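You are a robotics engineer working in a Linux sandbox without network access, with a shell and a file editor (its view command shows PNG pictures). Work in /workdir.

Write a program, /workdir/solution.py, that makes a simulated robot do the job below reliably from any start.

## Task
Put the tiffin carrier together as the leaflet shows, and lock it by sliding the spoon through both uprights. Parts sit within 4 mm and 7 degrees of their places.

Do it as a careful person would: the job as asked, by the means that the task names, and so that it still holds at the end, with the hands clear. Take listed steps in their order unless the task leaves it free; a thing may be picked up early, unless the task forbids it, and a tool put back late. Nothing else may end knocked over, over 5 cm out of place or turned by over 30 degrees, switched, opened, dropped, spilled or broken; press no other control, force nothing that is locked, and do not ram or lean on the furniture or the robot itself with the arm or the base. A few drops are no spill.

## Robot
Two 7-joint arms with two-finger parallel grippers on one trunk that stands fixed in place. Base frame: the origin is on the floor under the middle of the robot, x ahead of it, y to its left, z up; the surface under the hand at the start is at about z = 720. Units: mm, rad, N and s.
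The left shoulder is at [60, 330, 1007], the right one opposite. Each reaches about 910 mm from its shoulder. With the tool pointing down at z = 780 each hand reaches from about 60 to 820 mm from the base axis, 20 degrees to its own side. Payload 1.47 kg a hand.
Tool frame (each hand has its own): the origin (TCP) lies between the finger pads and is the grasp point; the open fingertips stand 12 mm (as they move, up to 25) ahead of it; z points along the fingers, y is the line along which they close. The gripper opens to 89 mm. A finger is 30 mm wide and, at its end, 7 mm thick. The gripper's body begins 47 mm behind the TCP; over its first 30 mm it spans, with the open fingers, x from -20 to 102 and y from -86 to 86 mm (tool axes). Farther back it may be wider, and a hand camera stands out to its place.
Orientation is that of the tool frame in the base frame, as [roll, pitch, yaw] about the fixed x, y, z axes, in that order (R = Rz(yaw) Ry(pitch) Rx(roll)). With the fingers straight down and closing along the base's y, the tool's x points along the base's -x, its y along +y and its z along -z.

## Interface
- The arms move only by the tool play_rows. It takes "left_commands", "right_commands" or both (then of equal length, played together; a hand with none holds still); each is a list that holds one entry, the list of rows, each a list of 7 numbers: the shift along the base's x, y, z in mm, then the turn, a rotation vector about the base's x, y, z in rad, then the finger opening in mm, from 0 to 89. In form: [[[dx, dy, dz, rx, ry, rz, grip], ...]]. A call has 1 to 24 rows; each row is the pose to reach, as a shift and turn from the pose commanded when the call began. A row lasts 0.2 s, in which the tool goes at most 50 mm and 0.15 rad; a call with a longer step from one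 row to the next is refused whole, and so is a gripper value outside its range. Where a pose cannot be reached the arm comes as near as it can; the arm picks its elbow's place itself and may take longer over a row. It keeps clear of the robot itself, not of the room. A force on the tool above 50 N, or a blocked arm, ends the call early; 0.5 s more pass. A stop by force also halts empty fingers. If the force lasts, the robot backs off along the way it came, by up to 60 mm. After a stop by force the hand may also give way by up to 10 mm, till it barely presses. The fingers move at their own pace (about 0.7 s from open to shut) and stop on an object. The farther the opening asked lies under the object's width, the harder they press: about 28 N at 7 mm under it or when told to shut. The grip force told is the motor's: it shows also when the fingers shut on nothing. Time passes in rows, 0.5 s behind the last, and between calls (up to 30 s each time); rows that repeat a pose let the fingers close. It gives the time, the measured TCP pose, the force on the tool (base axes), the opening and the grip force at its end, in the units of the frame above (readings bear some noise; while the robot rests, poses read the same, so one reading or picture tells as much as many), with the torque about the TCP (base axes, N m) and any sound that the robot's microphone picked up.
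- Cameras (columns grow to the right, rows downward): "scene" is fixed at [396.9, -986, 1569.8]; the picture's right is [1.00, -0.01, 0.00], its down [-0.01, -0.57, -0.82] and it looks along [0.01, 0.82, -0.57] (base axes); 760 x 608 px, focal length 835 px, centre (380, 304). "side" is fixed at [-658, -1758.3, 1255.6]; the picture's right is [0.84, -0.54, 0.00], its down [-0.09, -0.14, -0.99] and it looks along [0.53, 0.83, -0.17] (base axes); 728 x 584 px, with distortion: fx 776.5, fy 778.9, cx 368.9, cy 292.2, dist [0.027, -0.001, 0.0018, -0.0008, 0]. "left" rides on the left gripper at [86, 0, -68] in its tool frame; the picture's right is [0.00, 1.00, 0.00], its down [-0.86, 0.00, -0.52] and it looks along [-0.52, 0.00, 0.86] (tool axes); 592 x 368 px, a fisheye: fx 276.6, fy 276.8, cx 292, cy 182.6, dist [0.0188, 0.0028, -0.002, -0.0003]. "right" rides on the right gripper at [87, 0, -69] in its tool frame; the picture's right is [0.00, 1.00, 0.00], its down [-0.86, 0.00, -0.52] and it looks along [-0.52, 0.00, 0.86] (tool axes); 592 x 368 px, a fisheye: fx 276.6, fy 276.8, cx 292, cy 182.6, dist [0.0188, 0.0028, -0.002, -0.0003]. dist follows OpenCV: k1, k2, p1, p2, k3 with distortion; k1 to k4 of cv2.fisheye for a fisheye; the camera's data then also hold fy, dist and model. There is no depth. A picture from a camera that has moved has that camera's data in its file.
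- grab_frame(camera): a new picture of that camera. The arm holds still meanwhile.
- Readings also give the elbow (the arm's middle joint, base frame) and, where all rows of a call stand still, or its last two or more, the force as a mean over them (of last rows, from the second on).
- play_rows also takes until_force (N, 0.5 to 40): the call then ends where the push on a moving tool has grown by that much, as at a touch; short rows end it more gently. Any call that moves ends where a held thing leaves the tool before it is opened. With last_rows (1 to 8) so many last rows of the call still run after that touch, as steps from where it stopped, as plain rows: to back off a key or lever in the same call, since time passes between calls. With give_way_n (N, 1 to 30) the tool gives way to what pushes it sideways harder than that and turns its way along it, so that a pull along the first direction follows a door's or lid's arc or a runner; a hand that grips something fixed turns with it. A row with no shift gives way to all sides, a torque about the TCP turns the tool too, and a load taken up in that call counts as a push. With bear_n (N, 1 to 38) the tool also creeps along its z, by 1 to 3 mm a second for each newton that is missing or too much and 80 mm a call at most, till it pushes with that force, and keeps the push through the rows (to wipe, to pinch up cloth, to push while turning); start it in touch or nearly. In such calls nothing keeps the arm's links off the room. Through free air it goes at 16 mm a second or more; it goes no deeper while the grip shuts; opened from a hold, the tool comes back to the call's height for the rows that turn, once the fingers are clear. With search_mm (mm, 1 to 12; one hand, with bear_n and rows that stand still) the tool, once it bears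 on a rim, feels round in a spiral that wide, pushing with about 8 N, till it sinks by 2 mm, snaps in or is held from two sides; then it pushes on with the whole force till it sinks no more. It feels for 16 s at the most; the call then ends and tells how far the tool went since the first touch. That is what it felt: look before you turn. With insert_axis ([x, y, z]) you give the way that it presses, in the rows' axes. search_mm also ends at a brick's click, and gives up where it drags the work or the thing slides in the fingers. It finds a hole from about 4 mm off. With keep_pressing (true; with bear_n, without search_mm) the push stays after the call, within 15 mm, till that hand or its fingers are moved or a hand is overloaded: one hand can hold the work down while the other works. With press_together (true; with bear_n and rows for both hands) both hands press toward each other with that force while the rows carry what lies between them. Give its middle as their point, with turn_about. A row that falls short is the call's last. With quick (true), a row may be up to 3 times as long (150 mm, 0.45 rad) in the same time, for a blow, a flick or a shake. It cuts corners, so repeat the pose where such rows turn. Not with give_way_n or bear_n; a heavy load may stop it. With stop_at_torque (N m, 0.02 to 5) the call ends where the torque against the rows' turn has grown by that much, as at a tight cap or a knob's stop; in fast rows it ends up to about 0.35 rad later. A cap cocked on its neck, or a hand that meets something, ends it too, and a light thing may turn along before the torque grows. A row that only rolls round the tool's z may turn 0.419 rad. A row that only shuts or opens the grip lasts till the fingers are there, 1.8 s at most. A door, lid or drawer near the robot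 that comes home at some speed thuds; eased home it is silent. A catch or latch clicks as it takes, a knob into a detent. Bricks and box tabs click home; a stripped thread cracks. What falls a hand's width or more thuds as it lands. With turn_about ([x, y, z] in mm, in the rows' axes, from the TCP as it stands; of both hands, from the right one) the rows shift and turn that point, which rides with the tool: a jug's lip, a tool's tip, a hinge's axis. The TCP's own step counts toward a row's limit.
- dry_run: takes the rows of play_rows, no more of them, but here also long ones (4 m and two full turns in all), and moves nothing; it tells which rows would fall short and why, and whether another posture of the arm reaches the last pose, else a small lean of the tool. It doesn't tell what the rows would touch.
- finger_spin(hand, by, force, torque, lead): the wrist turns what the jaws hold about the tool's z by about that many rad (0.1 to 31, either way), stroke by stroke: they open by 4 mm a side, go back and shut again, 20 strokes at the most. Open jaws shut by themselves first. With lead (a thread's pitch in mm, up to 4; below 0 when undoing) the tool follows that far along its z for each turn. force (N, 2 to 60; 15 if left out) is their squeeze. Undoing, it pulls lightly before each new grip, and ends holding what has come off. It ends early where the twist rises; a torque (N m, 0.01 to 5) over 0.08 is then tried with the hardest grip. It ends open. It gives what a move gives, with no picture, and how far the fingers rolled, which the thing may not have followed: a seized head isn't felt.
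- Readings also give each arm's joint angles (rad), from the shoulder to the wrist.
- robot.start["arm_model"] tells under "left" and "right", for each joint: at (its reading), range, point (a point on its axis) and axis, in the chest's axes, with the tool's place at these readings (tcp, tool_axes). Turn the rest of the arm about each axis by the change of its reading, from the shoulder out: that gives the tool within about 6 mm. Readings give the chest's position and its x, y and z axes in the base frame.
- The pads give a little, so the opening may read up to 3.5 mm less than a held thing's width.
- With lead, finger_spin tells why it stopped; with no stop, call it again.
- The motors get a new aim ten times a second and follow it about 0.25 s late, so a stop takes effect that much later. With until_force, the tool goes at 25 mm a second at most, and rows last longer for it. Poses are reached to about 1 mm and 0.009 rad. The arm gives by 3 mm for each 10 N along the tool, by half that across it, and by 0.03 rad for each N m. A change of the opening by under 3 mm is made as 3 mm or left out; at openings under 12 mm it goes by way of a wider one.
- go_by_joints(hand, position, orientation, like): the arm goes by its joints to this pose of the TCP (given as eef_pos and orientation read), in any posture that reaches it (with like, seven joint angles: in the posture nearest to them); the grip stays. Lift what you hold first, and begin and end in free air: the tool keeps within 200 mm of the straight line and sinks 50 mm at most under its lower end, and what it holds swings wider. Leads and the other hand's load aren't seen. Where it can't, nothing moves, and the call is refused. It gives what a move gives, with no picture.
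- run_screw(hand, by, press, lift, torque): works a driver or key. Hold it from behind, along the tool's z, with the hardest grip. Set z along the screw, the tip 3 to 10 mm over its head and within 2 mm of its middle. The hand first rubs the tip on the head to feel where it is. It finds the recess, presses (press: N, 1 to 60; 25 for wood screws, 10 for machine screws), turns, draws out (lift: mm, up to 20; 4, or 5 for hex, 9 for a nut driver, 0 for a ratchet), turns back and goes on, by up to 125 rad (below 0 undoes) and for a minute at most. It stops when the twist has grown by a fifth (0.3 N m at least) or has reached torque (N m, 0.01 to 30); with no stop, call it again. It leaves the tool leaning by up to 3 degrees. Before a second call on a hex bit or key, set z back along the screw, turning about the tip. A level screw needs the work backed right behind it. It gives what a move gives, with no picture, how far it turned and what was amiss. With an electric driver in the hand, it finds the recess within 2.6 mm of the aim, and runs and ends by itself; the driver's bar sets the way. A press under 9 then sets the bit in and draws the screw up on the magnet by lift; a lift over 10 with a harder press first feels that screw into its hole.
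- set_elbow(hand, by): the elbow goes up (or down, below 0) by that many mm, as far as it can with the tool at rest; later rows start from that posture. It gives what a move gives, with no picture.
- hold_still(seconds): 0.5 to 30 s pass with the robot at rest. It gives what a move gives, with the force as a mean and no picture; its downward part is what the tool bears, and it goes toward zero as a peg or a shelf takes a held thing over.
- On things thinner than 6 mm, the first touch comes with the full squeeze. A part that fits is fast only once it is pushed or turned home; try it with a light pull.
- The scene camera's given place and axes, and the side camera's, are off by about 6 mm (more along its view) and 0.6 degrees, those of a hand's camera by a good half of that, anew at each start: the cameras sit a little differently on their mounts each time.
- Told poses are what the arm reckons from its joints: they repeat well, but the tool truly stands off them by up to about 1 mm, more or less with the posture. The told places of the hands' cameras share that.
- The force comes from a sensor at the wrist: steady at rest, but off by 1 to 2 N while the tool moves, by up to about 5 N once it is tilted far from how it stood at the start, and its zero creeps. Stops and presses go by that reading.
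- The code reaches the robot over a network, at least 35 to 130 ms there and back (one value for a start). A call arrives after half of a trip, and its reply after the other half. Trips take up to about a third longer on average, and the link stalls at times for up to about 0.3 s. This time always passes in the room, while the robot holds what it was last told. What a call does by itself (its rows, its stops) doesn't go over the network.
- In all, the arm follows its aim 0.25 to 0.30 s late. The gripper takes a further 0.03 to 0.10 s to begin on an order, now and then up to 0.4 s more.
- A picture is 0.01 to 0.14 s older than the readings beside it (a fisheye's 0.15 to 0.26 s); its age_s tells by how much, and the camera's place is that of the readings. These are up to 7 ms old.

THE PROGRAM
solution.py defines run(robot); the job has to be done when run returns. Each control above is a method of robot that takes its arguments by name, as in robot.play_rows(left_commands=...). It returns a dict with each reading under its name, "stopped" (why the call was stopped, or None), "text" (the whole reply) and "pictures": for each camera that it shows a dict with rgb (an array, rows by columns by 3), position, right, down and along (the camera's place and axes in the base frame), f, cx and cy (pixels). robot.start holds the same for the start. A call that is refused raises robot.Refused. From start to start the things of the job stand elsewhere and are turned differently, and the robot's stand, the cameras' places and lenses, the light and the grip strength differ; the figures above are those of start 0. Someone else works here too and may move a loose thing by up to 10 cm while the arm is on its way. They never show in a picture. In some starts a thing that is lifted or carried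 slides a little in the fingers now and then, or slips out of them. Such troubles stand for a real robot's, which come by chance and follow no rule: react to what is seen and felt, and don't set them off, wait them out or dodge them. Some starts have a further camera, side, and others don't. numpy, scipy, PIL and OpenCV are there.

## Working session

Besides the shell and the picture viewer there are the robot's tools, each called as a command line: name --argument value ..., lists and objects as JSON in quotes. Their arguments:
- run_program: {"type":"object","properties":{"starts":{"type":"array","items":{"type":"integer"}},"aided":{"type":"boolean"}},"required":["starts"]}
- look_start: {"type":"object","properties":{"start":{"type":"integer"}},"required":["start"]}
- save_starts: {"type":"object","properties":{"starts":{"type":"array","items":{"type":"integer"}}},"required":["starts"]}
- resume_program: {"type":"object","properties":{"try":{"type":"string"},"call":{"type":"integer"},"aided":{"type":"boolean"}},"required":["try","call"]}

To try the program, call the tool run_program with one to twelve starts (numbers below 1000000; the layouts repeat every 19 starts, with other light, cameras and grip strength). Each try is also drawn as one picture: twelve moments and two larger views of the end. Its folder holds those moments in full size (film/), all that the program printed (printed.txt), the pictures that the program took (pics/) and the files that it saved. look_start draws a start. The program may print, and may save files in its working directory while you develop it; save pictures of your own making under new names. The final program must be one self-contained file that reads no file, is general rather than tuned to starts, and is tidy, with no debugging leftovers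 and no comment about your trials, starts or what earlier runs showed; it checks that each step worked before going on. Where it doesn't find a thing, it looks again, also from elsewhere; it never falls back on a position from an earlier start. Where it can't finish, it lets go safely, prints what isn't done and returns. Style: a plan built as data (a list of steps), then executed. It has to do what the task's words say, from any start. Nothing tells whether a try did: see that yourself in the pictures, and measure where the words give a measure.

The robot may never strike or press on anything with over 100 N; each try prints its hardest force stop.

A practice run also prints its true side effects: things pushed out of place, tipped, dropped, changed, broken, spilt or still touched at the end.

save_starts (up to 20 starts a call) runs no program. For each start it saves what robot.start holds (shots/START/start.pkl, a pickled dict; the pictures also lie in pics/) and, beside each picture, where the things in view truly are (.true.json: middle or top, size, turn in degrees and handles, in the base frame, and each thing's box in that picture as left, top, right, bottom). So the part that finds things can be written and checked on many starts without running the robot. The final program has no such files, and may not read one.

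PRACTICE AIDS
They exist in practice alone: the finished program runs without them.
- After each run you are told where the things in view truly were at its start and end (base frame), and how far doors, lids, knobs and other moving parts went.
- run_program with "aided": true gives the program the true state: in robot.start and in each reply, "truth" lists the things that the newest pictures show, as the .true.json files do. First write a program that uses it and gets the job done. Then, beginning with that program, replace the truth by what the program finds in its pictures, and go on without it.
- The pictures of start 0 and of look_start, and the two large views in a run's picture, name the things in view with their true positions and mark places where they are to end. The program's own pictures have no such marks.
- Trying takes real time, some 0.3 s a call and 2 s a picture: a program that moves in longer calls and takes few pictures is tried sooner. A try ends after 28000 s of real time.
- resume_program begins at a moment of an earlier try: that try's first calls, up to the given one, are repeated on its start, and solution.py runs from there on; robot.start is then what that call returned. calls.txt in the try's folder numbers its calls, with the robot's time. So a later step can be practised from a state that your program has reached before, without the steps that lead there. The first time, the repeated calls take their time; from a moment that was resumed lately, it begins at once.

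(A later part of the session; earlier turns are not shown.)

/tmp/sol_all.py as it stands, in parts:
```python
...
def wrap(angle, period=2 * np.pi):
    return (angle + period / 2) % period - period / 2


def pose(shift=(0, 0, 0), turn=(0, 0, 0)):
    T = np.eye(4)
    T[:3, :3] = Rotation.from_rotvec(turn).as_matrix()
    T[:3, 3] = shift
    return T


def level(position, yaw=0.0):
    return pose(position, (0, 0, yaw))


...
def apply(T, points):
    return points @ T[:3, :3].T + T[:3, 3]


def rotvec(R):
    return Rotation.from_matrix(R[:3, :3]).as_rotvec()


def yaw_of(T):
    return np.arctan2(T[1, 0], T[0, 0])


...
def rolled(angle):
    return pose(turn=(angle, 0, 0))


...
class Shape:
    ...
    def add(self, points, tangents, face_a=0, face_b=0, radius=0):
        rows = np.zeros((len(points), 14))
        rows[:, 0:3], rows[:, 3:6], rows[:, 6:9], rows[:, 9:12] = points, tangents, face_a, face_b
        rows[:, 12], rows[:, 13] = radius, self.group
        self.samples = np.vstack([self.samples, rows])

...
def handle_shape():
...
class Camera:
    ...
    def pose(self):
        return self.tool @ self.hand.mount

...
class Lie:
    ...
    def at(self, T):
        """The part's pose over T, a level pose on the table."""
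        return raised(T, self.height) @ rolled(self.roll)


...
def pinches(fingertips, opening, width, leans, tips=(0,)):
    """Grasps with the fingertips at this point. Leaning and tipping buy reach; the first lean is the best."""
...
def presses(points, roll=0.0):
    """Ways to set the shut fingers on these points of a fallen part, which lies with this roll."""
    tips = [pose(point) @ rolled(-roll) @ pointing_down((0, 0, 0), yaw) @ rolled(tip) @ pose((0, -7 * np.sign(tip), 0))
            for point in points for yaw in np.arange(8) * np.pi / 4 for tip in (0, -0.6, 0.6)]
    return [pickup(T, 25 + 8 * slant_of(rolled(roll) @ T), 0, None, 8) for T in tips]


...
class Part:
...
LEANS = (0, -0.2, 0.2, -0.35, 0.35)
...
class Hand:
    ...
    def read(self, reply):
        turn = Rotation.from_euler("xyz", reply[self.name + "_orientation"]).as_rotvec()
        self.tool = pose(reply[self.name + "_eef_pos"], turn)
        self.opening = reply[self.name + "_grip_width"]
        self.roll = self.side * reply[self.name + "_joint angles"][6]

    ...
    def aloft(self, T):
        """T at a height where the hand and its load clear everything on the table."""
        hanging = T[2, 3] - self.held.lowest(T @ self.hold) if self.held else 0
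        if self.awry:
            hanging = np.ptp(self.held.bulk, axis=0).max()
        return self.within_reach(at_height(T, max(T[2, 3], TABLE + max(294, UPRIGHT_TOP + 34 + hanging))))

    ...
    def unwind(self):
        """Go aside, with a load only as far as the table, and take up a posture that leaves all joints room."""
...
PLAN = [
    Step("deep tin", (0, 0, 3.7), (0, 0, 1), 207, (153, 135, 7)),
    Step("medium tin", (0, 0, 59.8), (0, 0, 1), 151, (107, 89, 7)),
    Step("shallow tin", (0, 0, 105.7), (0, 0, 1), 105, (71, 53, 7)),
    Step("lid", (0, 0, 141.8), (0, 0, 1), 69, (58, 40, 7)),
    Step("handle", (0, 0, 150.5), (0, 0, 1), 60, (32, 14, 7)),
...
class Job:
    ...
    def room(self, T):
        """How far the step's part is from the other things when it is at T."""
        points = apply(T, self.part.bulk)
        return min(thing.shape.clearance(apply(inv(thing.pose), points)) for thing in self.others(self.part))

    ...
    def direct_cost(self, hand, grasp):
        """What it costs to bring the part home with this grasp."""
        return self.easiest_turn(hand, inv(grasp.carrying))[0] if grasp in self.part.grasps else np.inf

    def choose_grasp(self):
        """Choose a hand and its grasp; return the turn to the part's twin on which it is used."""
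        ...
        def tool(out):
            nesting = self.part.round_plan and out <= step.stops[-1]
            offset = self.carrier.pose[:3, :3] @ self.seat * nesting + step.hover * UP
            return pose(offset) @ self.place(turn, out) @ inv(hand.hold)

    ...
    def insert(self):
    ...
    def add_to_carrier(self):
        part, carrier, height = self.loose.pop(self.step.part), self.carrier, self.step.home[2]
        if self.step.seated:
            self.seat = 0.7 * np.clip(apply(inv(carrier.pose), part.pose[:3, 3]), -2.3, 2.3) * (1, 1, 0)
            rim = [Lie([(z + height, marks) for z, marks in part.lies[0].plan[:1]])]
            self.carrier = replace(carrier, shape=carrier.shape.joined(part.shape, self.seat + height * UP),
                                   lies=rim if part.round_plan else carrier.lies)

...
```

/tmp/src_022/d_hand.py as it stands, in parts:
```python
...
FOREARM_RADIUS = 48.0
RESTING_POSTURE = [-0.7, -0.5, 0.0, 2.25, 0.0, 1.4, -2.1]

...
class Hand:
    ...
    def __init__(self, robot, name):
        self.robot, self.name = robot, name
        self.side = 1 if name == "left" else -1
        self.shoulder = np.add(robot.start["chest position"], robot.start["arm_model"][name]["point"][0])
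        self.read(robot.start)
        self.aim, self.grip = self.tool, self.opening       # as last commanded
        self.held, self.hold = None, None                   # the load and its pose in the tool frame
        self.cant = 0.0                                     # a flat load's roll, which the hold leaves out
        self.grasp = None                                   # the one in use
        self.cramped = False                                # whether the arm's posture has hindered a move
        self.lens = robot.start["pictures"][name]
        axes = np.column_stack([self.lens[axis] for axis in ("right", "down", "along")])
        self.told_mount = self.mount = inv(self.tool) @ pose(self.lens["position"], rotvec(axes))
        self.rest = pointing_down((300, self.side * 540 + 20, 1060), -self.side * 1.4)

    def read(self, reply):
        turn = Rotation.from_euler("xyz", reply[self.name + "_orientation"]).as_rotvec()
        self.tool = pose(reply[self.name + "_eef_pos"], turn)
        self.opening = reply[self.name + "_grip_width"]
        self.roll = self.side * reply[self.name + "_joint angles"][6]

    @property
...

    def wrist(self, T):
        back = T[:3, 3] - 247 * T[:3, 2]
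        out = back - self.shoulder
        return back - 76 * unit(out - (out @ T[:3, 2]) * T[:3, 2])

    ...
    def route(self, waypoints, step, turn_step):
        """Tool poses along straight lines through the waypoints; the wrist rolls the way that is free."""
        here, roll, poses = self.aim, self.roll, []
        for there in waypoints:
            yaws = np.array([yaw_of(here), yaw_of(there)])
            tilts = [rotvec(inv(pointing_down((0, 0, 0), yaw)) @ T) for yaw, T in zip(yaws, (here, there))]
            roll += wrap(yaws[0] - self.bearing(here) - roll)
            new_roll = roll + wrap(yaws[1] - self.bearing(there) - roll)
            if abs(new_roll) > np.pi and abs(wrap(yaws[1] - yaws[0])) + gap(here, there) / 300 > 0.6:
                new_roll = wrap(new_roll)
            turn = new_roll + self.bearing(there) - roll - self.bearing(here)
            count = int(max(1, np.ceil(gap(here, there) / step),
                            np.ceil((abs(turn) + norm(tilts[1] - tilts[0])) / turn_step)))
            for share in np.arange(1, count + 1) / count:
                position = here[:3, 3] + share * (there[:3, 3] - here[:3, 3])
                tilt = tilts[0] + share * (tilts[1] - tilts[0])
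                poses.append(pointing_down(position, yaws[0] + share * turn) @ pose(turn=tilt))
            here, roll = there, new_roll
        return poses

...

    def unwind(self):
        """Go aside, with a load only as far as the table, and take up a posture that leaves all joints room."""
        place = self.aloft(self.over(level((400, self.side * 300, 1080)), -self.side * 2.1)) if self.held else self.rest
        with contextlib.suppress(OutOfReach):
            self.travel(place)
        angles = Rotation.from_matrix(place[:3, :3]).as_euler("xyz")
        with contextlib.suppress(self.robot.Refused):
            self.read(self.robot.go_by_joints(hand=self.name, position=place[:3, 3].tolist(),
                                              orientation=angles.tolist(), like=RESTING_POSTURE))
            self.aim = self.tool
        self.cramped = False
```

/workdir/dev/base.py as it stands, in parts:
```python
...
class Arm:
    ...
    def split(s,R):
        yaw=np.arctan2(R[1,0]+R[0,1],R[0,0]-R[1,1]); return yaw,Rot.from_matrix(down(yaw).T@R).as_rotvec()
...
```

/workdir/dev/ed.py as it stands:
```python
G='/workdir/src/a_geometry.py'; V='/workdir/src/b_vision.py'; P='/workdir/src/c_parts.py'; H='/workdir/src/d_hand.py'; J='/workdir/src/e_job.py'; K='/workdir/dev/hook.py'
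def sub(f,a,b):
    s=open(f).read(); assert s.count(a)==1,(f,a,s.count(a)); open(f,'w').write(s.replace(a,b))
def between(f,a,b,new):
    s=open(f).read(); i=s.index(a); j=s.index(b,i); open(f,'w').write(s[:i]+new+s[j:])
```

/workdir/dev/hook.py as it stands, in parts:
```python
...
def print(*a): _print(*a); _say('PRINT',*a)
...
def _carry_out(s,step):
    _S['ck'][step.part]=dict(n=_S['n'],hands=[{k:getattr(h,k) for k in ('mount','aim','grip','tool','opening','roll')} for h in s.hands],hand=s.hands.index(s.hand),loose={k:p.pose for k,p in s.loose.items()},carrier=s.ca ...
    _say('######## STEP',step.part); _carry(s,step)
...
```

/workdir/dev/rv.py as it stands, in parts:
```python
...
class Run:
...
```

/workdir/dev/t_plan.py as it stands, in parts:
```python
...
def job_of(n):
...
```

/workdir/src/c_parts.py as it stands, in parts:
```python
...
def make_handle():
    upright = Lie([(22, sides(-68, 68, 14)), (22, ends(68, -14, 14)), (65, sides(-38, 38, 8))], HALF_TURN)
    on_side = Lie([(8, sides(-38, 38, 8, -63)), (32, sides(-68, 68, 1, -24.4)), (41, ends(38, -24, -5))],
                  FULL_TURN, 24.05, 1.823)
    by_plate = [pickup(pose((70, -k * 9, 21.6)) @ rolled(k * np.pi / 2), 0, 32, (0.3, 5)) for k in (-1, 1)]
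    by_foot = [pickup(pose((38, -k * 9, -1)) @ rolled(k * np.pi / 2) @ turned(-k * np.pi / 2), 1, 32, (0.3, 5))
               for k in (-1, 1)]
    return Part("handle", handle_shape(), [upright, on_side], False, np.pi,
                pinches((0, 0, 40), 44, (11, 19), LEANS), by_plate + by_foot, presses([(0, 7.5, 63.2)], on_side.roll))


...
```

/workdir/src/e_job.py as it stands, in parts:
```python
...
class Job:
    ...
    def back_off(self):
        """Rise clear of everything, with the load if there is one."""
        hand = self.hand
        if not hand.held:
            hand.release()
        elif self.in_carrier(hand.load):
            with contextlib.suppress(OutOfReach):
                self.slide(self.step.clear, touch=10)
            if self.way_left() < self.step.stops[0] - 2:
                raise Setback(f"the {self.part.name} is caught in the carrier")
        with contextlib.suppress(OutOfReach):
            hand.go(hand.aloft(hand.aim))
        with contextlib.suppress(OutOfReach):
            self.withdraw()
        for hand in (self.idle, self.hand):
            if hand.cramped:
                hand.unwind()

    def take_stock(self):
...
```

View /tmp/a.png

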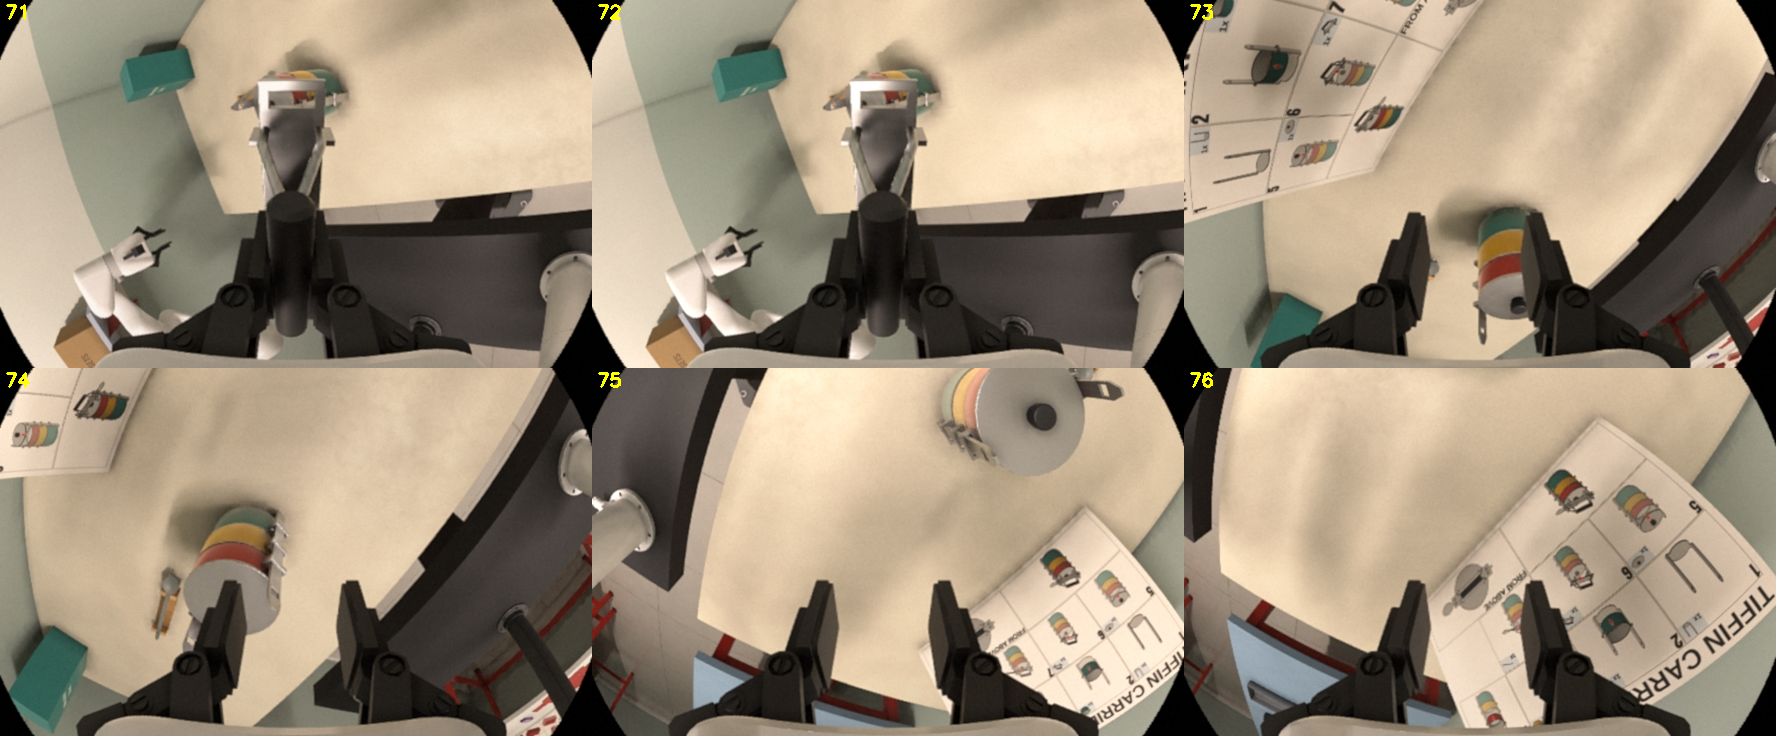

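```bash
cd /workdir; awk '/STEP handle/{f=1} f' runs/022_start150/log.txt | cut -c1-220 | head -16; echo; grep -B8 -A8 "not between" runs/022_start141/log.txt | cut -c1-220; echo;  grep -B8 -A6 "not between" runs/022_start144/log.txt | cut -c1-220; cat dev/t_plan.py dev/t_replay.py dev/t_fall.py
```

```text
200 480s ######## STEP handle
201 480s === grasp handle right [0.0 0.0 64.0] [0.00 -0.00 -1.00] [1.00 0.00 0.00] twin 0
202 486s    TRUE handle at [496.0 68.0 756.0 -66.0 0.0] [720.0, 793.0] tool [496 67 1014] w 43.2
204 494s    TRUE handle at [447.0 137.0 756.0 -66.0 0.0] [720.0, 793.0] tool [496 69 849] w 43.2
205 494s spot handle [59] True 1:0.64[0.63 0.61]183 1:0.15[0.14 0.13]385 0:0.11[0.08 0.13]326 last 0.11[0.08 0.13]326 [446.5 138.0 720.0] 113.6 err [-0.5 1.0 0.3] yaw -0.4 tilt 0.0/0
205 494s PRINT Setback: the handle has moved.
210 502s spot carrier [60, 61] True  last 0.59[0.63 0.54]627 [351.8 105.2 720.0] 39.7 err [-0.2 0.2 0.0] yaw -0.3 tilt 0.0/0
210 502s spot handle [60, 61] True  last 0.69[0.64 0.73]373 [446.0 137.7 720.0] 114.2 err [-1.0 0.7 0.3] yaw 0.2 tilt 0.0/0
210 502s home handle False [-150.53 99.59 1.30] TRULY [93.3 -36.6 -0.3] yaw 74 tilt 0
210 502s choose_grasp raised []
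210 502s PRINT Setback: the handle cannot be reached.
215 509s spot carrier [62, 63] True  last 0.57[0.62 0.52]627 [351.5 104.9 720.0] 39.6 err [-0.5 -0.1 0.0] yaw -0.4 tilt 0.0/0
215 509s spot handle [62, 63] True  last 0.67[0.62 0.71]373 [445.6 137.4 720.0] 114.2 err [-1.4 0.4 0.3] yaw 0.2 tilt 0.0/0
215 509s home handle False [-150.53 99.57 1.30] TRULY [93.3 -36.6 -0.3] yaw 74 tilt 0
215 509s choose_grasp raised []
215 509s PRINT Setback: the handle cannot be reached.

213 516s    TRUE handle at [388.0 175.0 735.0 135.0 104.0] [707.0, 763.0] tool [297 167 1042] w 44.0
223 532s spot carrier [62, 63, 64, 65] True  last 0.51[0.61 0.44]1151 [281.0 150.6 720.0] 1.4 err [-1.0 -0.4 0.0] yaw -0.6 tilt 0.0/0
223 532s spot handle [62, 63, 64, 65] True 1:0.22[0.24 0.20]459 1:0.48[0.55 0.41]425 3:0.13[0.10 0.18]1008 5:0.48[0.57 0.40]426 0:0.18[0.17 0.15]125 last 0.18[0.17 0.15]125 [362.6 150.2 744.1] -45.6 err [-0.3 -0.2 -0.0] 
228 573s spot handle [66, 67] True 1:0.28[0.24 0.32]329 1:0.55[0.61 0.48]448 5:0.56[0.62 0.49]446 0:0.55[0.62 0.48]447 last 0.55[0.62 0.48]447 [362.5 150.1 744.1] -45.8 err [-0.4 -0.3 -0.1] yaw -0.8 tilt 104.6/104
228 573s home handle False [-126.40 81.47 1.95] TRULY [-106.8 -20.3 -21.3] yaw -47 tilt 104
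229 573s === grasp handle left [70.0 -15.0 21.6] [0.00 1.00 0.00] [1.00 0.00 0.00] twin 0
233 594s spot handle [68] True 1:0.23[0.24 0.19]201 1:0.54[0.59 0.48]264 0:0.56[0.61 0.49]262 last 0.56[0.61 0.49]262 [362.4 150.1 744.8] -45.2 err [-0.8 -0.3 0.2] yaw -0.2 tilt 105.3/104
236 601s spot handle [69] False  last 0.36[0.41 0.29]193 [362.4 150.1 744.8] -45.2 err [-0.8 -0.3 0.2] yaw -0.2 tilt 105.3/104
236 601s PRINT Setback: the handle is not between the fingers.
246 620s spot carrier [70, 71, 72, 73] True  last 0.56[0.67 0.48]1233 [280.5 151.0 720.0] 1.3 err [-1.5 -0.0 0.0] yaw -0.7 tilt 0.0/0
246 620s spot handle [70, 71, 72, 73] True 1:0.31[0.33 0.26]165 1:0.55[0.64 0.48]892 3:0.14[0.09 0.25]878 5:0.56[0.64 0.49]891 0:0.56[0.64 0.49]892 last 0.56[0.64 0.49]892 [362.4 150.6 744.7] -45.4 err [-0.7 0.2 0.2] yaw
250 657s spot handle [74, 75] True 1:0.30[0.30 0.28]338 1:0.54[0.63 0.45]448 0:0.54[0.63 0.46]449 last 0.54[0.63 0.46]449 [362.7 150.5 744.4] -45.7 err [-0.2 0.1 0.2] yaw -0.7 tilt 104.7/104
250 657s home handle False [-126.09 82.18 1.95] TRULY [-106.8 -20.3 -21.3] yaw -47 tilt 104
252 667s === grasp handle right [70.0 -15.0 21.6] [0.00 1.00 0.00] [1.00 0.00 0.00] twin 0
256 683s spot handle [76] True 1:0.31[0.32 0.27]191 1:0.52[0.56 0.46]247 0:0.54[0.56 0.49]247 last 0.54[0.56 0.49]247 [362.9 150.4 744.4] -45.1 err [-0.3 0.1 -0.2] yaw -0.1 tilt 105.4/104
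259 689s spot handle [77] True  last 0.39[0.46 0.30]177 [362.9 148.5 745.2] -43.6 err [-0.9 -1.2 0.8] yaw 1.4 tilt 105.1/104
262 694s    TRUE handle in tool [-71.1 -17.1 15.3 178.7 104.0] [732.0, 789.0] tool [431 118 779] w 4.1

56 152s home deep tin True [-0.81 1.95 0.01] TRULY [1.4 -0.2 4.0] yaw 0 tilt 0
56 152s PRINT The deep tin is in place.
56 152s ######## STEP medium tin
57 152s === grasp medium tin right [0.0 -51.0 42.0] [0.00 -0.00 -1.00] [1.00 0.00 0.00] twin 0
58 161s    TRUE medium tin at [485.0 -312.0 746.0 -69.0 0.0] [720.0, 772.0] tool [533 -292 1014] w 35.9
61 170s spot medium tin [17] True 1:0.77[0.80 0.71]218 0:0.76[0.80 0.70]218 last 0.76[0.80 0.70]218 [485.9 -312.1 720.0] 111.4 err [0.9 -0.1 -0.0] yaw 0.4 tilt 0.0/0
62 174s    TRUE medium tin at [415.0 -379.0 746.0 -67.0 0.0] [720.0, 772.0] tool [534 -294 812] w 35.9
64 177s spot medium tin [18] False  last 0.07[0.09 0.03]198 [485.9 -312.1 720.0] 111.4 err [70.9 66.9 -0.0] yaw -1.6 tilt 0.0/0
64 177s PRINT Setback: the medium tin is not between the fingers.
69 185s spot medium tin [19, 20] False  last 0.07[0.08 0.05]323 [485.9 -312.1 720.0] 111.4 err [70.9 66.9 -0.0] yaw -1.6 tilt 0.0/0
69 185s spot medium tin [19, 20] True 1:0.67[0.65 0.67]296 0:0.07[0.08 0.05]323 last 0.07[0.08 0.05]323 [416.7 -378.0 720.0] 113.7 err [1.7 1.0 -0.0] yaw 0.7 tilt 0.0/0
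74 196s spot medium tin [21, 22] True 1:0.65[0.63 0.66]323 0:0.65[0.63 0.66]323 last 0.65[0.63 0.66]323 [416.6 -378.7 720.0] 113.1 err [1.6 0.3 -0.0] yaw 0.1 tilt 0.0/0
74 196s home medium tin False [-59.76 450.04 1.07] TRULY [-378.1 -242.1 0.0] yaw 61 tilt 0
75 196s === grasp medium tin right [0.0 51.0 42.0] [0.00 -0.00 -1.00] [1.00 0.00 0.00] twin 0
80 215s spot medium tin [23] True 1:0.66[0.70 0.59]217 0:0.66[0.71 0.59]217 last 0.66[0.71 0.59]217 [415.7 -378.7 720.0] 113.4 err [0.7 0.3 0.0] yaw 0.4 tilt 0.0/0
# the planner's choices over the 19 layouts: python dev/t_plan.py PART[,PART] [layouts]
import sys,json; sys.path.insert(0,'/workdir/dev')
from off import *
Hand.can_follow=lambda s,w:True; Hand.park=lambda s:None
def job_of(n):
    start=pickle.load(open(f'shots/{n}/start.pkl','rb')); tr={}
    for f in glob.glob(f'shots/{n}/pics/*.true.json'):
        j=json.load(open(f)); tr.update(truth_of(j if isinstance(j,list) else j['things']))
    for d in sorted(glob.glob('runs/0[12][0246]_start*')):
        if int(d.split('start')[1])%19==n and int(d[5:8])>=12:
            for r in pickle.load(open(d+'/views.pkl','rb'))[1][:6]: tr={**truth_of(r['truth']),**tr}
            break
    job=Job(Fake(start))
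    def true(name): return [t for k,t in tr.items() if {'carrier':'frame'}.get(name,name).split()[0] in k and 'rest' not in k][0]
    for p in [job.carrier,*job.loose.values()]:
        t=true(p.name); p.pose=p.lies[0].at(level((*t['centre'][:2],TABLE),np.radians(t['yaw'])))
    t=true('leaflet'); job.leaflet.pose=level((*t['centre'][:2],TABLE),np.radians(t['yaw']))@pose((0,-96,0))
    job.first_places=np.array([p.pose[:2,3] for p in [job.carrier,*job.loose.values()]]); job.spoon_rest.pose=job.loose['spoon'].pose
    return job
if __name__=='__main__':
  for n in map(int,sys.argv[2:] or range(19)):
    try: job=job_of(n)
    except IndexError: print(n,'missing'); continue
    out=[]; t0=time.process_time()
    for st in PLAN:
        job.step,job.part=st,job.loose[st.part]; p=job.part
        if st.part in sys.argv[1].split(',') or sys.argv[1]=='all':
          try:
            tw=job.choose_grasp(); h=job.hand; g=h.grasp; c,turn=job.easiest_turn(h,inv(g.carrying)); T=p.pose@tw@g.closing
            reach=lambda T:norm(h.wrist(T)-h.shoulder)
            s='%s g%.0f pick %.0f/%.0f in %.0f'%(h.name[0],g.cost,reach(T),job.crowding(h,[T],g),c)
            if turn is not None:
                s+=' r%.0f'%max(reach(job.place(turn,o)@g.carrying) for o in (0,st.clear))
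                if st.watched: s+=' lean %.2f droop r%.0f post %.0f'%(g.carrying[0,2],max(reach(job.place(turn,o)@inv(pose(turn=(0,0.12,0))@inv(g.carrying))) for o in (0,st.clear)),job.best_post(h,[job.place(turn,o)@g.carrying for o in np.linspace(0,st.clear,4)])[0])
            out.append(s)
          except Setback as e: out.append('SETBACK '+str(e))
        job.add_to_carrier()
    print(n,job.carrier.pose[:2,3],'%.0f'%np.degrees(yaw_of(job.carrier.pose)),' | '.join(out),'%.0fs'%(time.process_time()-t0),flush=True)
# replay the measuring of the hold over recorded views; prints errors against the truth
import sys,re; sys.path.insert(0,'/workdir/dev')
from t_fall import *
DZ={'spoon':-1.6,'lid':13,'handle':36.3,'deep tin':31,'medium tin':26,'shallow tin':21}
def episodes(f,names):
    eps=[]; cur=None; step=None
    for l in open(f):
        if 'STEP' in l: step=l.split('STEP ')[1].strip()
        if '=== grasp' in l or 'handed over True' in l or '=== side' in l or '=== meet' in l: cur=None
        m=re.search(r'hold \[([\d, ]+)\] (.*?) kept .* err \[(\S+) (\S+) (\S+)\] yaw (\S+)',l)
        if m and step in names:
            if cur is None: cur=[]; eps.append((step,cur))
            cur.append((list(map(int,m[1].split(','))),[float(m[k]) for k in (3,4,5,6)]))
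    return eps
def replay(R,step,ep,verbose=False):
    out=[]; job=job_at(R,ep[0][0][0],step); r=R.rec[ep[0][0][0]]; hand=job.hand; hold=r['hold']; cant=0.0
    hand.grasp=Grasp(None,None,0,0,(0,99)); part=job.part; R.parts[step]=part
    for k,(ids,old) in enumerate(ep):
        r=R.rec[ids[0]]; job.carrier.pose=r['carrier']
        if r['hand']!=hand.name: break
        for n,p in job.loose.items(): p.pose=r['loose'][n]
        views=[R.view(i) for i in ids]; job.idle.held=None; hand.hold,hand.cant=hold,cant
        for v in views: v.load=[(part.shape,hand.load)]
        for v in views[1:]: v.own.append((hand_shape(hand.opening,whole=True),hand.tool))
        try: job.measure_hold(views,k==0); ok=True
        except Setback: ok=False
        hold,cant=hand.hold,hand.cant; t=[t for t in r['truth'] if step.split()[0] in t['name']]
        if not t: continue
        T=hand.load; e=np.r_[apply(T,np.array([0,0,DZ[step]]))-t[0]['centre'],np.degrees(wrap(yaw_of(T)-np.radians(t[0]['yaw']),part.period or 1e-9))]
        out.append((ids,ok,e,np.array(old),np.degrees(cant),t[0]['tilt']))
        if verbose: print('  ',ids,ok,e,np.array(old),'cant %.0f tilt %s'%(np.degrees(cant),t[0]['tilt']),flush=True)
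    return out
if __name__=='__main__':
    names=sys.argv[1].split(','); allr=[]
    for pat in sys.argv[2:]:
        for f in sorted(glob.glob(f'runs/{pat}*/log.txt')):
            R=Run(f.split('/')[1])
            for step,ep in episodes(f,names):
                o=replay(R,step,ep,len(sys.argv)==3 and '_' in pat)
                if not o: continue
                new=np.array([[norm(x[2][:3]),abs(x[2][3])] for x in o]); old=np.array([[norm(x[3][:3]),abs(x[3][3])] for x in o]); allr.append(np.c_[new,old,[len(x[0]) for x in o]])
                print(f[5:-8],step,o[0][0],len(o),'fails',sum(not x[1] for x in o),'max new',new.max(0),'old',old.max(0),'cant %.0f'%max(abs(x[4]) for x in o),flush=True)
    a=np.vstack(allr)
    for n in (1,2):
        b=a[a[:,4]==n]
        if len(b): print(n,'views',len(b),'median',np.median(b,0),'90%',np.percentile(b,90,axis=0),'>4mm',(b[:,0]>4).sum(),(b[:,2]>4).sum())
# offline: find fallen parts in recorded views
import sys; sys.path.insert(0,'/workdir/dev')
from rv import *
def job_at(R,i,name):
    job=Job(Fake(R.start)); job.hands=[R.hands['left'],R.hands['right']]; r=R.rec[i]; job.hand=R.hands[r['hand']]
    for st in PLAN:
        job.step=st
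        if st.part==name: break
        job.carrier.pose=job.loose[st.part].pose=np.eye(4); job.add_to_carrier()
    job.carrier.pose=r['carrier']
    for k,p in job.loose.items(): p.pose=r['loose'][k]
    job.spoon_rest.pose=[q for q in R.rec if q['held']][0]['loose']['spoon']; job.part=job.loose[name]
    return job
if __name__=='__main__':
  ims=[]
  for a in sys.argv[1:]:
    run,name,ids=a.split(':'); ids=list(map(int,ids.split(',')))
    R=Run(run); job=job_at(R,ids[0],name); views=[R.view(i) for i in ids]; p=job.part; t0=time.process_time()
    t=[t for t in R.rec[ids[0]]['truth'] if name in t['name']]
    fits=[f for _,f in job.search(p,views,around(p.pose,250))]
    print(a,'true',t and (t[0]['centre'],t[0]['yaw'],t[0]['tilt']),'%.0fs'%(time.process_time()-t0))
    for f in fits: print('   %.2f'%f.merit,f.confirmed/(f.shown+3),f.shown,None if f.pose is None else (f.pose[:3,3],np.degrees(Rotation.from_matrix(f.pose[:3,:3]).as_euler('xyz'))))
    b=best_of(fits)
    ims+=[lab(draw(v,[(p.shape,b.pose)],1,job.blockers(p)),i) for v,i in zip(views[:2],ids)]
  mont(ims,2)
```

```bash
cd /workdir; cat > dev/t_moved.py <<'E'
# how often a part that stands close to other things cannot be reached: t_moved.py PARTS MODE N
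import sys; sys.path.insert(0,'/workdir/dev')
from t_plan import *
names=sys.argv[1].split(','); mode=sys.argv[2]; N=int(sys.argv[3]); rng=np.random.default_rng(1)
tot=Counter(); bad=Counter(); ind=Counter()
for n in range(19):
    try: job=job_of(n)
    except IndexError: continue
    for st in PLAN:
        job.step,job.part=st,job.loose[st.part]; p=job.part; T0=p.pose
        if st.part in names:
          for k in range(N):
            while True:
                a=rng.uniform(0,6.283)
                if mode=='moved': T=pose(rng.uniform(60,100)*np.array([np.cos(a),np.sin(a),0]))@T0; least=12
                else: T=p.lies[0].at(level(job.carrier.pose[:3,3]+rng.uniform(60,150)*np.array([np.cos(a),np.sin(a),0]),rng.uniform(0,6.283))); least=2
                if job.room(T)>least and T[0,3]>270: break
            p.pose=T; tot[st.part]+=1
            if mode=='moved' and job.room(T)>70 and T[0,3]<650: continue
            try:
                job.choose_grasp(); g=job.hand.grasp
                if job.direct_cost(job.hand,g)==np.inf: ind[st.part]+=1
            except Setback:
                bad[st.part]+=1; print(n,st.part,T[:2,3].round(),'in carrier',(inv(job.carrier.pose)@T)[:2,3].round(),'yaw %.0f'%np.degrees(wrap(yaw_of(inv(job.carrier.pose)@T),np.pi)),'room %.0f'%job.room(T),flush=True)
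          p.pose=T0
        job.add_to_carrier()
print('total',dict(tot),'unreachable',dict(bad),'indirect',dict(ind))
E
(timeout 560 python dev/t_moved.py "deep tin,medium tin,shallow tin,lid,handle" moved 6 > /tmp/m1.txt 2>&1 &) ; timeout 560 python dev/t_moved.py "deep tin,medium tin,shallow tin,lid,handle" dropped 2 > /tmp/m2.txt 2>&1; sleep 5; cat /tmp/m1.txt; echo; cat /tmp/m2.txt
```

```text
Traceback (most recent call last):
  File "/workdir/dev/t_moved.py", line 3, in <module>
    from t_plan import *
  File "/workdir/dev/t_plan.py", line 3, in <module>
    from off import *
  File "/workdir/dev/off.py", line 8, in <module>
    np.set_printoptions(precision=2,suppress=True,linewidth=160)
    ^^
NameError: name 'np' is not defined
```

```bash
cd /workdir; sleep 1; pkill -f t_moved; (timeout 560 python dev/t_moved.py "deep tin,medium tin,shallow tin,lid,handle" moved 6 > /tmp/m1.txt 2>&1 &) ; sleep 4; timeout 560 python dev/t_moved.py "deep tin,medium tin,shallow tin,lid,handle" dropped 2 > /tmp/m2.txt 2>&1; sleep 5; cat /tmp/m1.txt; echo; cat /tmp/m2.txt
```

```text
1 handle [549.  24.] in carrier [-81.  43.] yaw 55 room 24
1 handle [548.  27.] in carrier [-79.  41.] yaw 55 room 21
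11 handle [565.  90.] in carrier [ 84. -72.] yaw 43 room 41
15 handle [384. -22.] in carrier [ 12. -89.] yaw 26 room 15
16 handle [451. -77.] in carrier [ 87. -32.] yaw 47 room 16
total {'deep tin': 108, 'medium tin': 108, 'shallow tin': 108, 'lid': 108, 'handle': 108} unreachable {'handle': 5} indirect {}

0 handle [525. 104.] in carrier [-32. -93.] yaw -39 room 23
2 lid [398.  96.] in carrier [-23.  75.] yaw 71 room 2
2 handle [290. -37.] in carrier [ 76. -65.] yaw 44 room 33
2 handle [309. -32.] in carrier [ 75. -45.] yaw 79 room 2
5 lid [299. 175.] in carrier [-10. -70.] yaw -43 room 2
5 handle [292. 185.] in carrier [-14. -81.] yaw -12 room 15
9 lid [ 632. -132.] in carrier [-16.  75.] yaw 14 room 2
12 handle [406.  -3.] in carrier [-96.  32.] yaw -88 room 14
13 lid [564.  64.] in carrier [  2. -78.] yaw -16 room 2
15 lid [310. -41.] in carrier [-46. -40.] yaw 19 room 2
15 handle [317. -77.] in carrier [-72. -66.] yaw -72 room 16
16 lid [350. -17.] in carrier [-26. -64.] yaw 35 room 2
17 handle [466.  90.] in carrier [ 78. -85.] yaw 36 room 47
```

```bash
cd /workdir; PYTHONPATH=dev:$PYTHONPATH python - <<'E'
from ed import *
sub(P,'''    return Part("handle", handle_shape(), [upright, on_side], False, np.pi,
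                pinches((0, 0, 40), 44, (11, 19), LEANS), by_plate + by_foot, presses([(0, 7.5, 63.2)], on_side.roll))''',
'''    by_end = pinches((-58, 0, 4), 42, (22, 32), (0.3, 0.45, 0.6))
    return Part("handle", handle_shape(), [upright, on_side], False, np.pi, pinches((0, 0, 40), 44, (11, 19), LEANS),
                by_plate + by_foot + by_end, presses([(0, 7.5, 63.2)], on_side.roll))''')
sub(J,'''DROOP = ''','''SLIDES += [rolled(roll) for roll in (-0.24, -0.12, 0.12, 0.24)]
DROOP = ''')
E
(timeout 560 python dev/t_moved.py "handle" moved 25 > /tmp/m1.txt 2>&1 &) ; sleep 4; timeout 560 python dev/t_moved.py "handle" dropped 8 > /tmp/m2.txt 2>&1; sleep 15; cat /tmp/m1.txt; echo; cat /tmp/m2.txt; python dev/t_replay.py handle 022_start146
```

```text
18 handle [519. 130.] in carrier [20. 91.] yaw 14 room 10
total {'handle': 144} unreachable {'handle': 1} indirect {'handle': 51}
   [55] True [-0.1   0.56 -0.33  0.15] [-0.1  0.6 -0.3  0.2] cant 0 tilt 0
   [56] True [-0.2   0.2   0.07  0.18] [-0.2  0.2  0.1  0.2] cant 0 tilt 0
   [57] True [-0.44  0.08  0.51  0.5 ] [-3.2  1.4  0.9  0.2] cant 0 tilt 7
022_start146 handle [55] 3 fails 0 max new [0.67 0.5 ] old [3.61 0.2 ] cant 0
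   [66] True [-0.65 -0.15  0.05  0.25] [-0.7 -0.1  0.   0.2] cant 0 tilt 104
022_start146 handle [66] 1 fails 0 max new [0.67 0.25] old [0.71 0.2 ] cant 0
   [67, 68] True [ 0.12  0.84 -0.42  0.17] [ 1.1  0.8 -0.4  0.2] cant 0 tilt 44
   [69, 70] True [-0.08  0.65 -0.45  0.21] [-0.1  0.7 -0.5  0.2] cant 0 tilt 44
022_start146 handle [67, 68] 2 fails 0 max new [0.95 0.21] old [1.42 0.2 ] cant 0
   [72] True [0.18 0.42 1.03 0.1 ] [0.3 0.4 1.  0.1] cant 0 tilt 44
022_start146 handle [72] 1 fails 0 max new [1.13 0.1 ] old [1.12 0.1 ] cant 0
1 views 5 median [0.67 0.18 0.71 0.2  1.  ] 90% [0.95 0.4  2.61 0.2  1.  ] >4mm 0 0
2 views 2 median [0.87 0.19 1.14 0.2  2.  ] 90% [0.93 0.21 1.36 0.2  2.  ] >4mm 0 0
```

```bash
cd /workdir; cat /tmp/m1.txt; grep "PRINT\|spot carrier" runs/022_start151/log.txt | cut -c1-200 | awk '/PRINT/{print; next} {print substr($0,1,30), substr($0,index($0,"last"))}' | sed -n '1,60p'
```

```text
18 47s spot carrier [0, 1, 2,  last 0.17[0.40 0.10]344 [484.9 43.2 720.0] 171.9 err [-1.1 0.2 -0.0] yaw -0.1 tilt 0.0/0
18 47s spot carrier [0, 1, 2,  last 0.56[0.55 0.55]591 [484.9 43.0 720.0] 172.1 err [-1.1 0.0 -0.0] yaw 0.1 tilt 0.0/0
73 230s spot carrier [22] True last 0.77[0.73 0.78]230 [484.6 42.4 720.0] 172.5 err [-1.4 -0.6 -0.0] yaw 0.5 tilt 0.0/0
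73 230s spot carrier [21, 22]  last 0.72[0.67 0.75]337 [485.3 42.8 720.0] 172.2 err [-0.7 -0.2 -0.0] yaw 0.2 tilt 0.0/0
93 273s spot carrier [27, 28]  last 0.41[0.13 0.73]252 [485.6 42.9 720.0] 172.2 err [-0.4 -0.1 -0.0] yaw 0.2 tilt 0.0/0
93 273s PRINT The deep tin is in place.
112 319s spot carrier [33] Tru last 0.59[0.57 0.58]184 [485.8 43.0 720.0] 172.3 err [-0.2 0.0 -0.0] yaw 0.3 tilt 0.0/0
112 319s spot carrier [32, 33] last 0.64[0.61 0.66]504 [485.6 43.4 720.0] 172.6 err [-0.4 0.4 -0.0] yaw 0.6 tilt 0.0/0
131 360s spot carrier [38, 39] last 0.62[0.58 0.64]331 [486.0 43.6 720.0] 173.0 err [-1.0 -0.4 -0.0] yaw -0.0 tilt 0.0/0
131 360s PRINT The medium tin is in place.
138 384s PRINT Setback: the shallow tin is not where it was.
151 412s PRINT Setback: the shallow tin is not between the fingers.
164 442s PRINT Setback: the shallow tin is not between the fingers.
177 470s PRINT Setback: the shallow tin is not between the fingers.
200 520s spot carrier [59] Tru last 0.37[0.52 0.27]229 [483.4 46.3 720.0] 171.9 err [-3.6 2.3 -0.0] yaw -1.1 tilt 0.0/0
200 520s spot carrier [58, 59] last 0.44[0.44 0.43]601 [484.2 47.5 720.0] 172.7 err [-2.8 3.5 -0.0] yaw -0.3 tilt 0.0/0
219 564s spot carrier [64, 65] last 0.54[0.69 0.44]492 [483.6 48.5 720.0] 173.6 err [-3.4 4.5 -0.0] yaw 0.6 tilt 0.0/0
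235 601s spot carrier [70] Tru last 0.50[0.47 0.51]402 [478.9 48.2 720.0] 179.3 err [-4.1 6.2 -0.0] yaw 1.3 tilt 0.0/0
235 601s spot carrier [69, 70] last 0.45[0.43 0.46]718 [478.9 46.3 720.0] 177.8 err [-4.1 4.3 -0.0] yaw -0.2 tilt 0.0/0
255 646s spot carrier [75, 76] last 0.52[0.64 0.43]499 [479.6 45.7 720.0] 177.2 err [-3.4 3.7 -0.0] yaw -0.8 tilt 0.0/0
271 685s spot carrier [81] Tru last 0.51[0.50 0.50]397 [477.2 47.0 720.0] -176.8 err [-3.8 6.0 -0.0] yaw 2.2 tilt 0.0/0
271 685s spot carrier [80, 81] last 0.47[0.47 0.47]717 [477.2 45.2 720.0] -178.0 err [-3.8 4.2 -0.0] yaw 1.0 tilt 0.0/0
291 732s spot carrier [86, 87] last 0.51[0.63 0.43]487 [477.0 44.6 720.0] -178.7 err [-4.1 3.6 -0.0] yaw 0.3 tilt 0.0/0
307 769s spot carrier [92] Tru last 0.51[0.50 0.51]400 [476.4 44.3 720.0] -176.8 err [-1.6 5.2 -0.0] yaw -0.8 tilt 0.0/0
307 769s spot carrier [91, 92] last 0.41[0.43 0.39]680 [476.0 43.4 720.0] -177.0 err [-2.0 4.4 -0.0] yaw -1.0 tilt 0.0/0
316 793s PRINT Setback: the shallow tin has met an upright.
324 806s spot carrier [97] Tru last 0.50[0.50 0.48]391 [476.2 44.2 720.0] -176.9 err [-1.8 5.2 -0.0] yaw -0.9 tilt 0.0/0
324 806s spot carrier [96, 97] last 0.40[0.43 0.38]663 [475.9 43.3 720.0] -177.2 err [-2.1 4.3 -0.0] yaw -1.2 tilt 0.0/0
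344 851s spot carrier [102, 10 last 0.50[0.59 0.42]504 [475.6 44.2 720.0] -176.2 err [-2.4 4.2 -0.0] yaw 0.8 tilt 0.0/0
361 891s spot carrier [108] Tr last 0.48[0.44 0.51]407 [473.8 46.2 720.0] -179.7 err [-1.2 0.2 -0.0] yaw 1.3 tilt 0.0/0
361 891s spot carrier [107, 10 last 0.42[0.43 0.40]723 [473.2 47.4 719.9] -179.4 err [-1.8 1.4 -0.1] yaw 1.6 tilt 0.0/0
370 914s PRINT Setback: the shallow tin has met an upright.
378 927s spot carrier [113] Tr last 0.48[0.52 0.44]408 [471.3 46.7 720.0] 178.1 err [-3.7 0.7 -0.0] yaw -0.9 tilt 0.0/0
378 927s spot carrier [112, 11 last 0.46[0.43 0.50]730 [471.1 47.4 720.0] 178.3 err [-3.9 1.4 -0.0] yaw -0.7 tilt 0.0/0
398 972s spot carrier [118, 11 last 0.51[0.58 0.44]449 [471.5 49.4 720.0] 179.3 err [-3.5 3.4 -0.0] yaw 0.3 tilt 0.0/0
415 1010s spot carrier [124] T last 0.47[0.48 0.45]407 [467.6 49.8 720.0] 174.6 err [-4.4 1.8 -0.0] yaw -1.4 tilt 0.0/0
415 1010s spot carrier [123, 1 last 0.47[0.42 0.52]722 [467.8 50.7 720.0] 175.5 err [-4.2 2.7 -0.0] yaw -0.5 tilt 0.0/0
435 1053s spot carrier [129, 1 last 0.48[0.57 0.41]373 [468.3 52.7 720.0] 176.1 err [-3.7 3.7 -0.0] yaw 0.1 tilt 0.0/0
452 1091s spot carrier [135] T last 0.52[0.49 0.54]392 [467.3 53.6 720.0] 174.3 err [-1.7 1.6 -0.0] yaw 1.3 tilt 0.0/0
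452 1091s spot carrier [134, 1 last 0.43[0.43 0.43]718 [467.2 54.2 720.0] 174.4 err [-1.8 2.2 -0.0] yaw 1.4 tilt 0.0/0
461 1114s PRINT Setback: the shallow tin has met an upright.
469 1128s spot carrier [140] T last 0.51[0.58 0.44]410 [465.5 54.2 720.0] 171.2 err [-3.5 2.2 -0.0] yaw -1.8 tilt 0.0/0
469 1128s spot carrier [139, 1 last 0.48[0.44 0.51]735 [465.3 54.8 720.0] 171.1 err [-3.7 2.8 -0.0] yaw -1.9 tilt 0.0/0
490 1174s spot carrier [145, 1 last 0.51[0.62 0.43]474 [465.8 57.2 720.0] 171.9 err [-3.2 4.2 -0.0] yaw -0.1 tilt 0.0/0
507 1216s spot carrier [151] T last 0.45[0.42 0.46]399 [464.0 61.5 720.0] 167.1 err [-3.0 2.5 -0.0] yaw -1.9 tilt 0.0/0
507 1216s spot carrier [150, 1 last 0.46[0.43 0.49]677 [463.8 62.2 720.0] 167.1 err [-3.2 3.2 -0.0] yaw -1.9 tilt 0.0/0
526 1262s spot carrier [156, 1 last 0.49[0.56 0.43]544 [464.4 63.3 720.0] 167.9 err [-3.6 4.3 -0.0] yaw -0.1 tilt 0.0/0
542 1301s spot carrier [162] T last 0.50[0.52 0.48]401 [463.9 64.3 720.0] 167.9 err [-0.1 3.3 -0.0] yaw -4.1 tilt 0.0/0
542 1301s spot carrier [161, 1 last 0.42[0.45 0.38]726 [463.4 63.7 720.0] 167.9 err [-0.6 2.7 -0.0] yaw -4.1 tilt 0.0/0
550 1325s PRINT Setback: the shallow tin has met an upright.
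558 1339s spot carrier [167] T last 0.50[0.53 0.47]401 [464.0 64.3 720.0] 168.4 err [-0.1 3.3 -0.0] yaw -3.6 tilt 0.0/0
558 1339s spot carrier [166, 1 last 0.42[0.44 0.39]700 [463.5 63.7 720.0] 168.4 err [-0.5 2.7 -0.0] yaw -3.6 tilt 0.0/0
579 1388s spot carrier [172, 1 last 0.48[0.55 0.41]493 [462.8 63.0 719.9] 168.7 err [-2.2 3.0 -0.1] yaw -0.3 tilt 0.0/0
596 1425s spot carrier [178] T last 0.34[0.34 0.33]397 [458.5 72.6 720.0] 165.9 err [-2.5 3.6 -0.0] yaw -1.1 tilt 0.0/0
596 1425s spot carrier [177, 1 last 0.45[0.46 0.44]628 [458.7 72.4 720.0] 166.3 err [-2.3 3.4 -0.0] yaw -0.7 tilt 0.0/0
596 1425s PRINT Setback: the carrier is not where it was.
603 1439s spot carrier [181] T last 0.44[0.39 0.48]333 [458.0 73.5 720.0] 168.0 err [-3.0 4.5 -0.0] yaw 1.0 tilt 0.0/0
603 1439s spot carrier [180, 1 last 0.45[0.42 0.46]739 [458.2 72.9 720.0] 167.0 err [-2.8 3.9 -0.0] yaw -0.0 tilt 0.0/0
623 1481s spot carrier [186, 1 last 0.50[0.57 0.43]371 [458.9 73.2 720.0] 167.4 err [-3.1 4.2 -0.0] yaw -0.6 tilt 0.0/0
640 1520s spot carrier [192] T last 0.46[0.42 0.49]405 [457.1 77.1 720.0] 163.0 err [-3.9 2.1 -0.0] yaw -2.0 tilt 0.0/0
```

```bash
cd /workdir; pkill -f t_moved; cat /tmp/m1.txt; PYTHONPATH=dev:$PYTHONPATH python - <<'E'
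from ed import *
sub(H,'RESTING_POSTURE = [-0.7, -0.5, 0.0, 2.25, 0.0, 1.4, -2.1]','EASY_POSTURE = np.array([-0.3, -0.3, 0.0, 2.05, 0.0, 1.4, -2.1])        # joint angles, with the hand over the table')
sub(H,'''        self.shoulder = np.add(robot.start["chest position"], robot.start["arm_model"][name]["point"][0])
''','''        self.model, self.chest = robot.start["arm_model"][name], pose(robot.start["chest position"])
        self.shoulder = apply(self.chest, np.array(self.model["point"][0]))
''')
sub(H,'''        self.roll = self.side * reply[self.name + "_joint angles"][6]
''','''        self.joints = np.array(reply[self.name + "_joint angles"])
''')
sub(H,'here, roll, poses = self.aim, self.roll, []','here, roll, poses = self.aim, self.side * self.joints[6], []')
sub(H,'''    def wrist(self, T):''','''    def tool_at(self, joints):
        """Roughly where these joint angles put the tool."""
        T, model = self.chest, self.model
        for turn, point, axis in zip(joints - model["at"], np.array(model["point"]), np.array(model["axis"])):
            T = T @ pose(point, turn * axis) @ pose(-point)
        return T @ pose(model["tcp"], rotvec(np.transpose(model["tool_axes"])))

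    def wrist(self, T):''')
s=open(H).read(); i=s.index('    def unwind(self):')
open(H,'w').write(s[:i]+'''    def unwind(self):
        """Go by the joints, in small steps, to a posture that leaves them all room."""
        count = int(np.abs(EASY_POSTURE - self.joints).max() / 0.7) + 1
        for joints in np.linspace(self.joints, EASY_POSTURE, count + 1)[1:]:
            T = self.aloft(self.tool_at(joints))
            angles = Rotation.from_matrix(T[:3, :3]).as_euler("xyz")
            with contextlib.suppress(self.robot.Refused):
                self.read(self.robot.go_by_joints(hand=self.name, position=T[:3, 3].tolist(),
                                                  orientation=angles.tolist(), like=joints.tolist()))
        self.aim, self.cramped = self.tool, False
''')
sub(J,'''        for hand in (self.idle, self.hand):
            if hand.cramped:
                hand.unwind()
''','''        if hand.cramped:
            hand.unwind()
''')
sub(K,"('mount','aim','grip','tool','opening','roll')","('mount','aim','grip','tool','opening','joints')")
E
python - <<'E'
import sys; sys.path.insert(0,'/workdir/dev')
from rv import *
R=Run('022_start142')
for h in R.hands.values():
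    print(h.tool_at(h.joints)-h.tool); T=h.tool_at(EASY_POSTURE); print(T, np.degrees(yaw_of(T)))
    for q in ([0.1,-0.15,0,1.9,0,1.39,-2.1],[0,-0.2,0,1.95,0,1.39,-2.1],[-0.2,-0.15,0,1.9,0,1.39,-2.1]): print(q,h.tool_at(np.array(q))[:3,3])
E
```

```text
[[ 0.    0.   -0.   -0.52]
 [ 0.   -0.   -0.   -0.05]
 [ 0.   -0.    0.   -0.11]
 [ 0.    0.    0.    0.  ]]
[[  -0.23   -0.97   -0.01  430.83]
 [  -0.97    0.23   -0.    444.78]
 [   0.      0.01   -1.   1070.14]
 [   0.      0.      0.      1.  ]] -103.13016581899184
[0.1, -0.15, 0, 1.9, 0, 1.39, -2.1] [ 493.03  286.54 1073.02]
[0, -0.2, 0, 1.95, 0, 1.39, -2.1] [ 480.32  330.01 1073.06]
[-0.2, -0.15, 0, 1.9, 0, 1.39, -2.1] [ 486.52  416.51 1073.02]
[[ 0.    0.   -0.    0.14]
 [ 0.   -0.   -0.    0.05]
 [ 0.   -0.   -0.   -0.1 ]
 [ 0.    0.    0.    0.  ]]
[[  -0.23    0.97   -0.01  430.79]
 [   0.97    0.23    0.   -444.81]
 [   0.     -0.01   -1.   1070.19]
 [   0.      0.      0.      1.  ]] 103.12118788545918
[0.1, -0.15, 0, 1.9, 0, 1.39, -2.1] [ 493.   -286.58 1073.05]
[0, -0.2, 0, 1.95, 0, 1.39, -2.1] [ 480.29 -330.04 1073.09]
[-0.2, -0.15, 0, 1.9, 0, 1.39, -2.1] [ 486.49 -416.53 1073.05]
```

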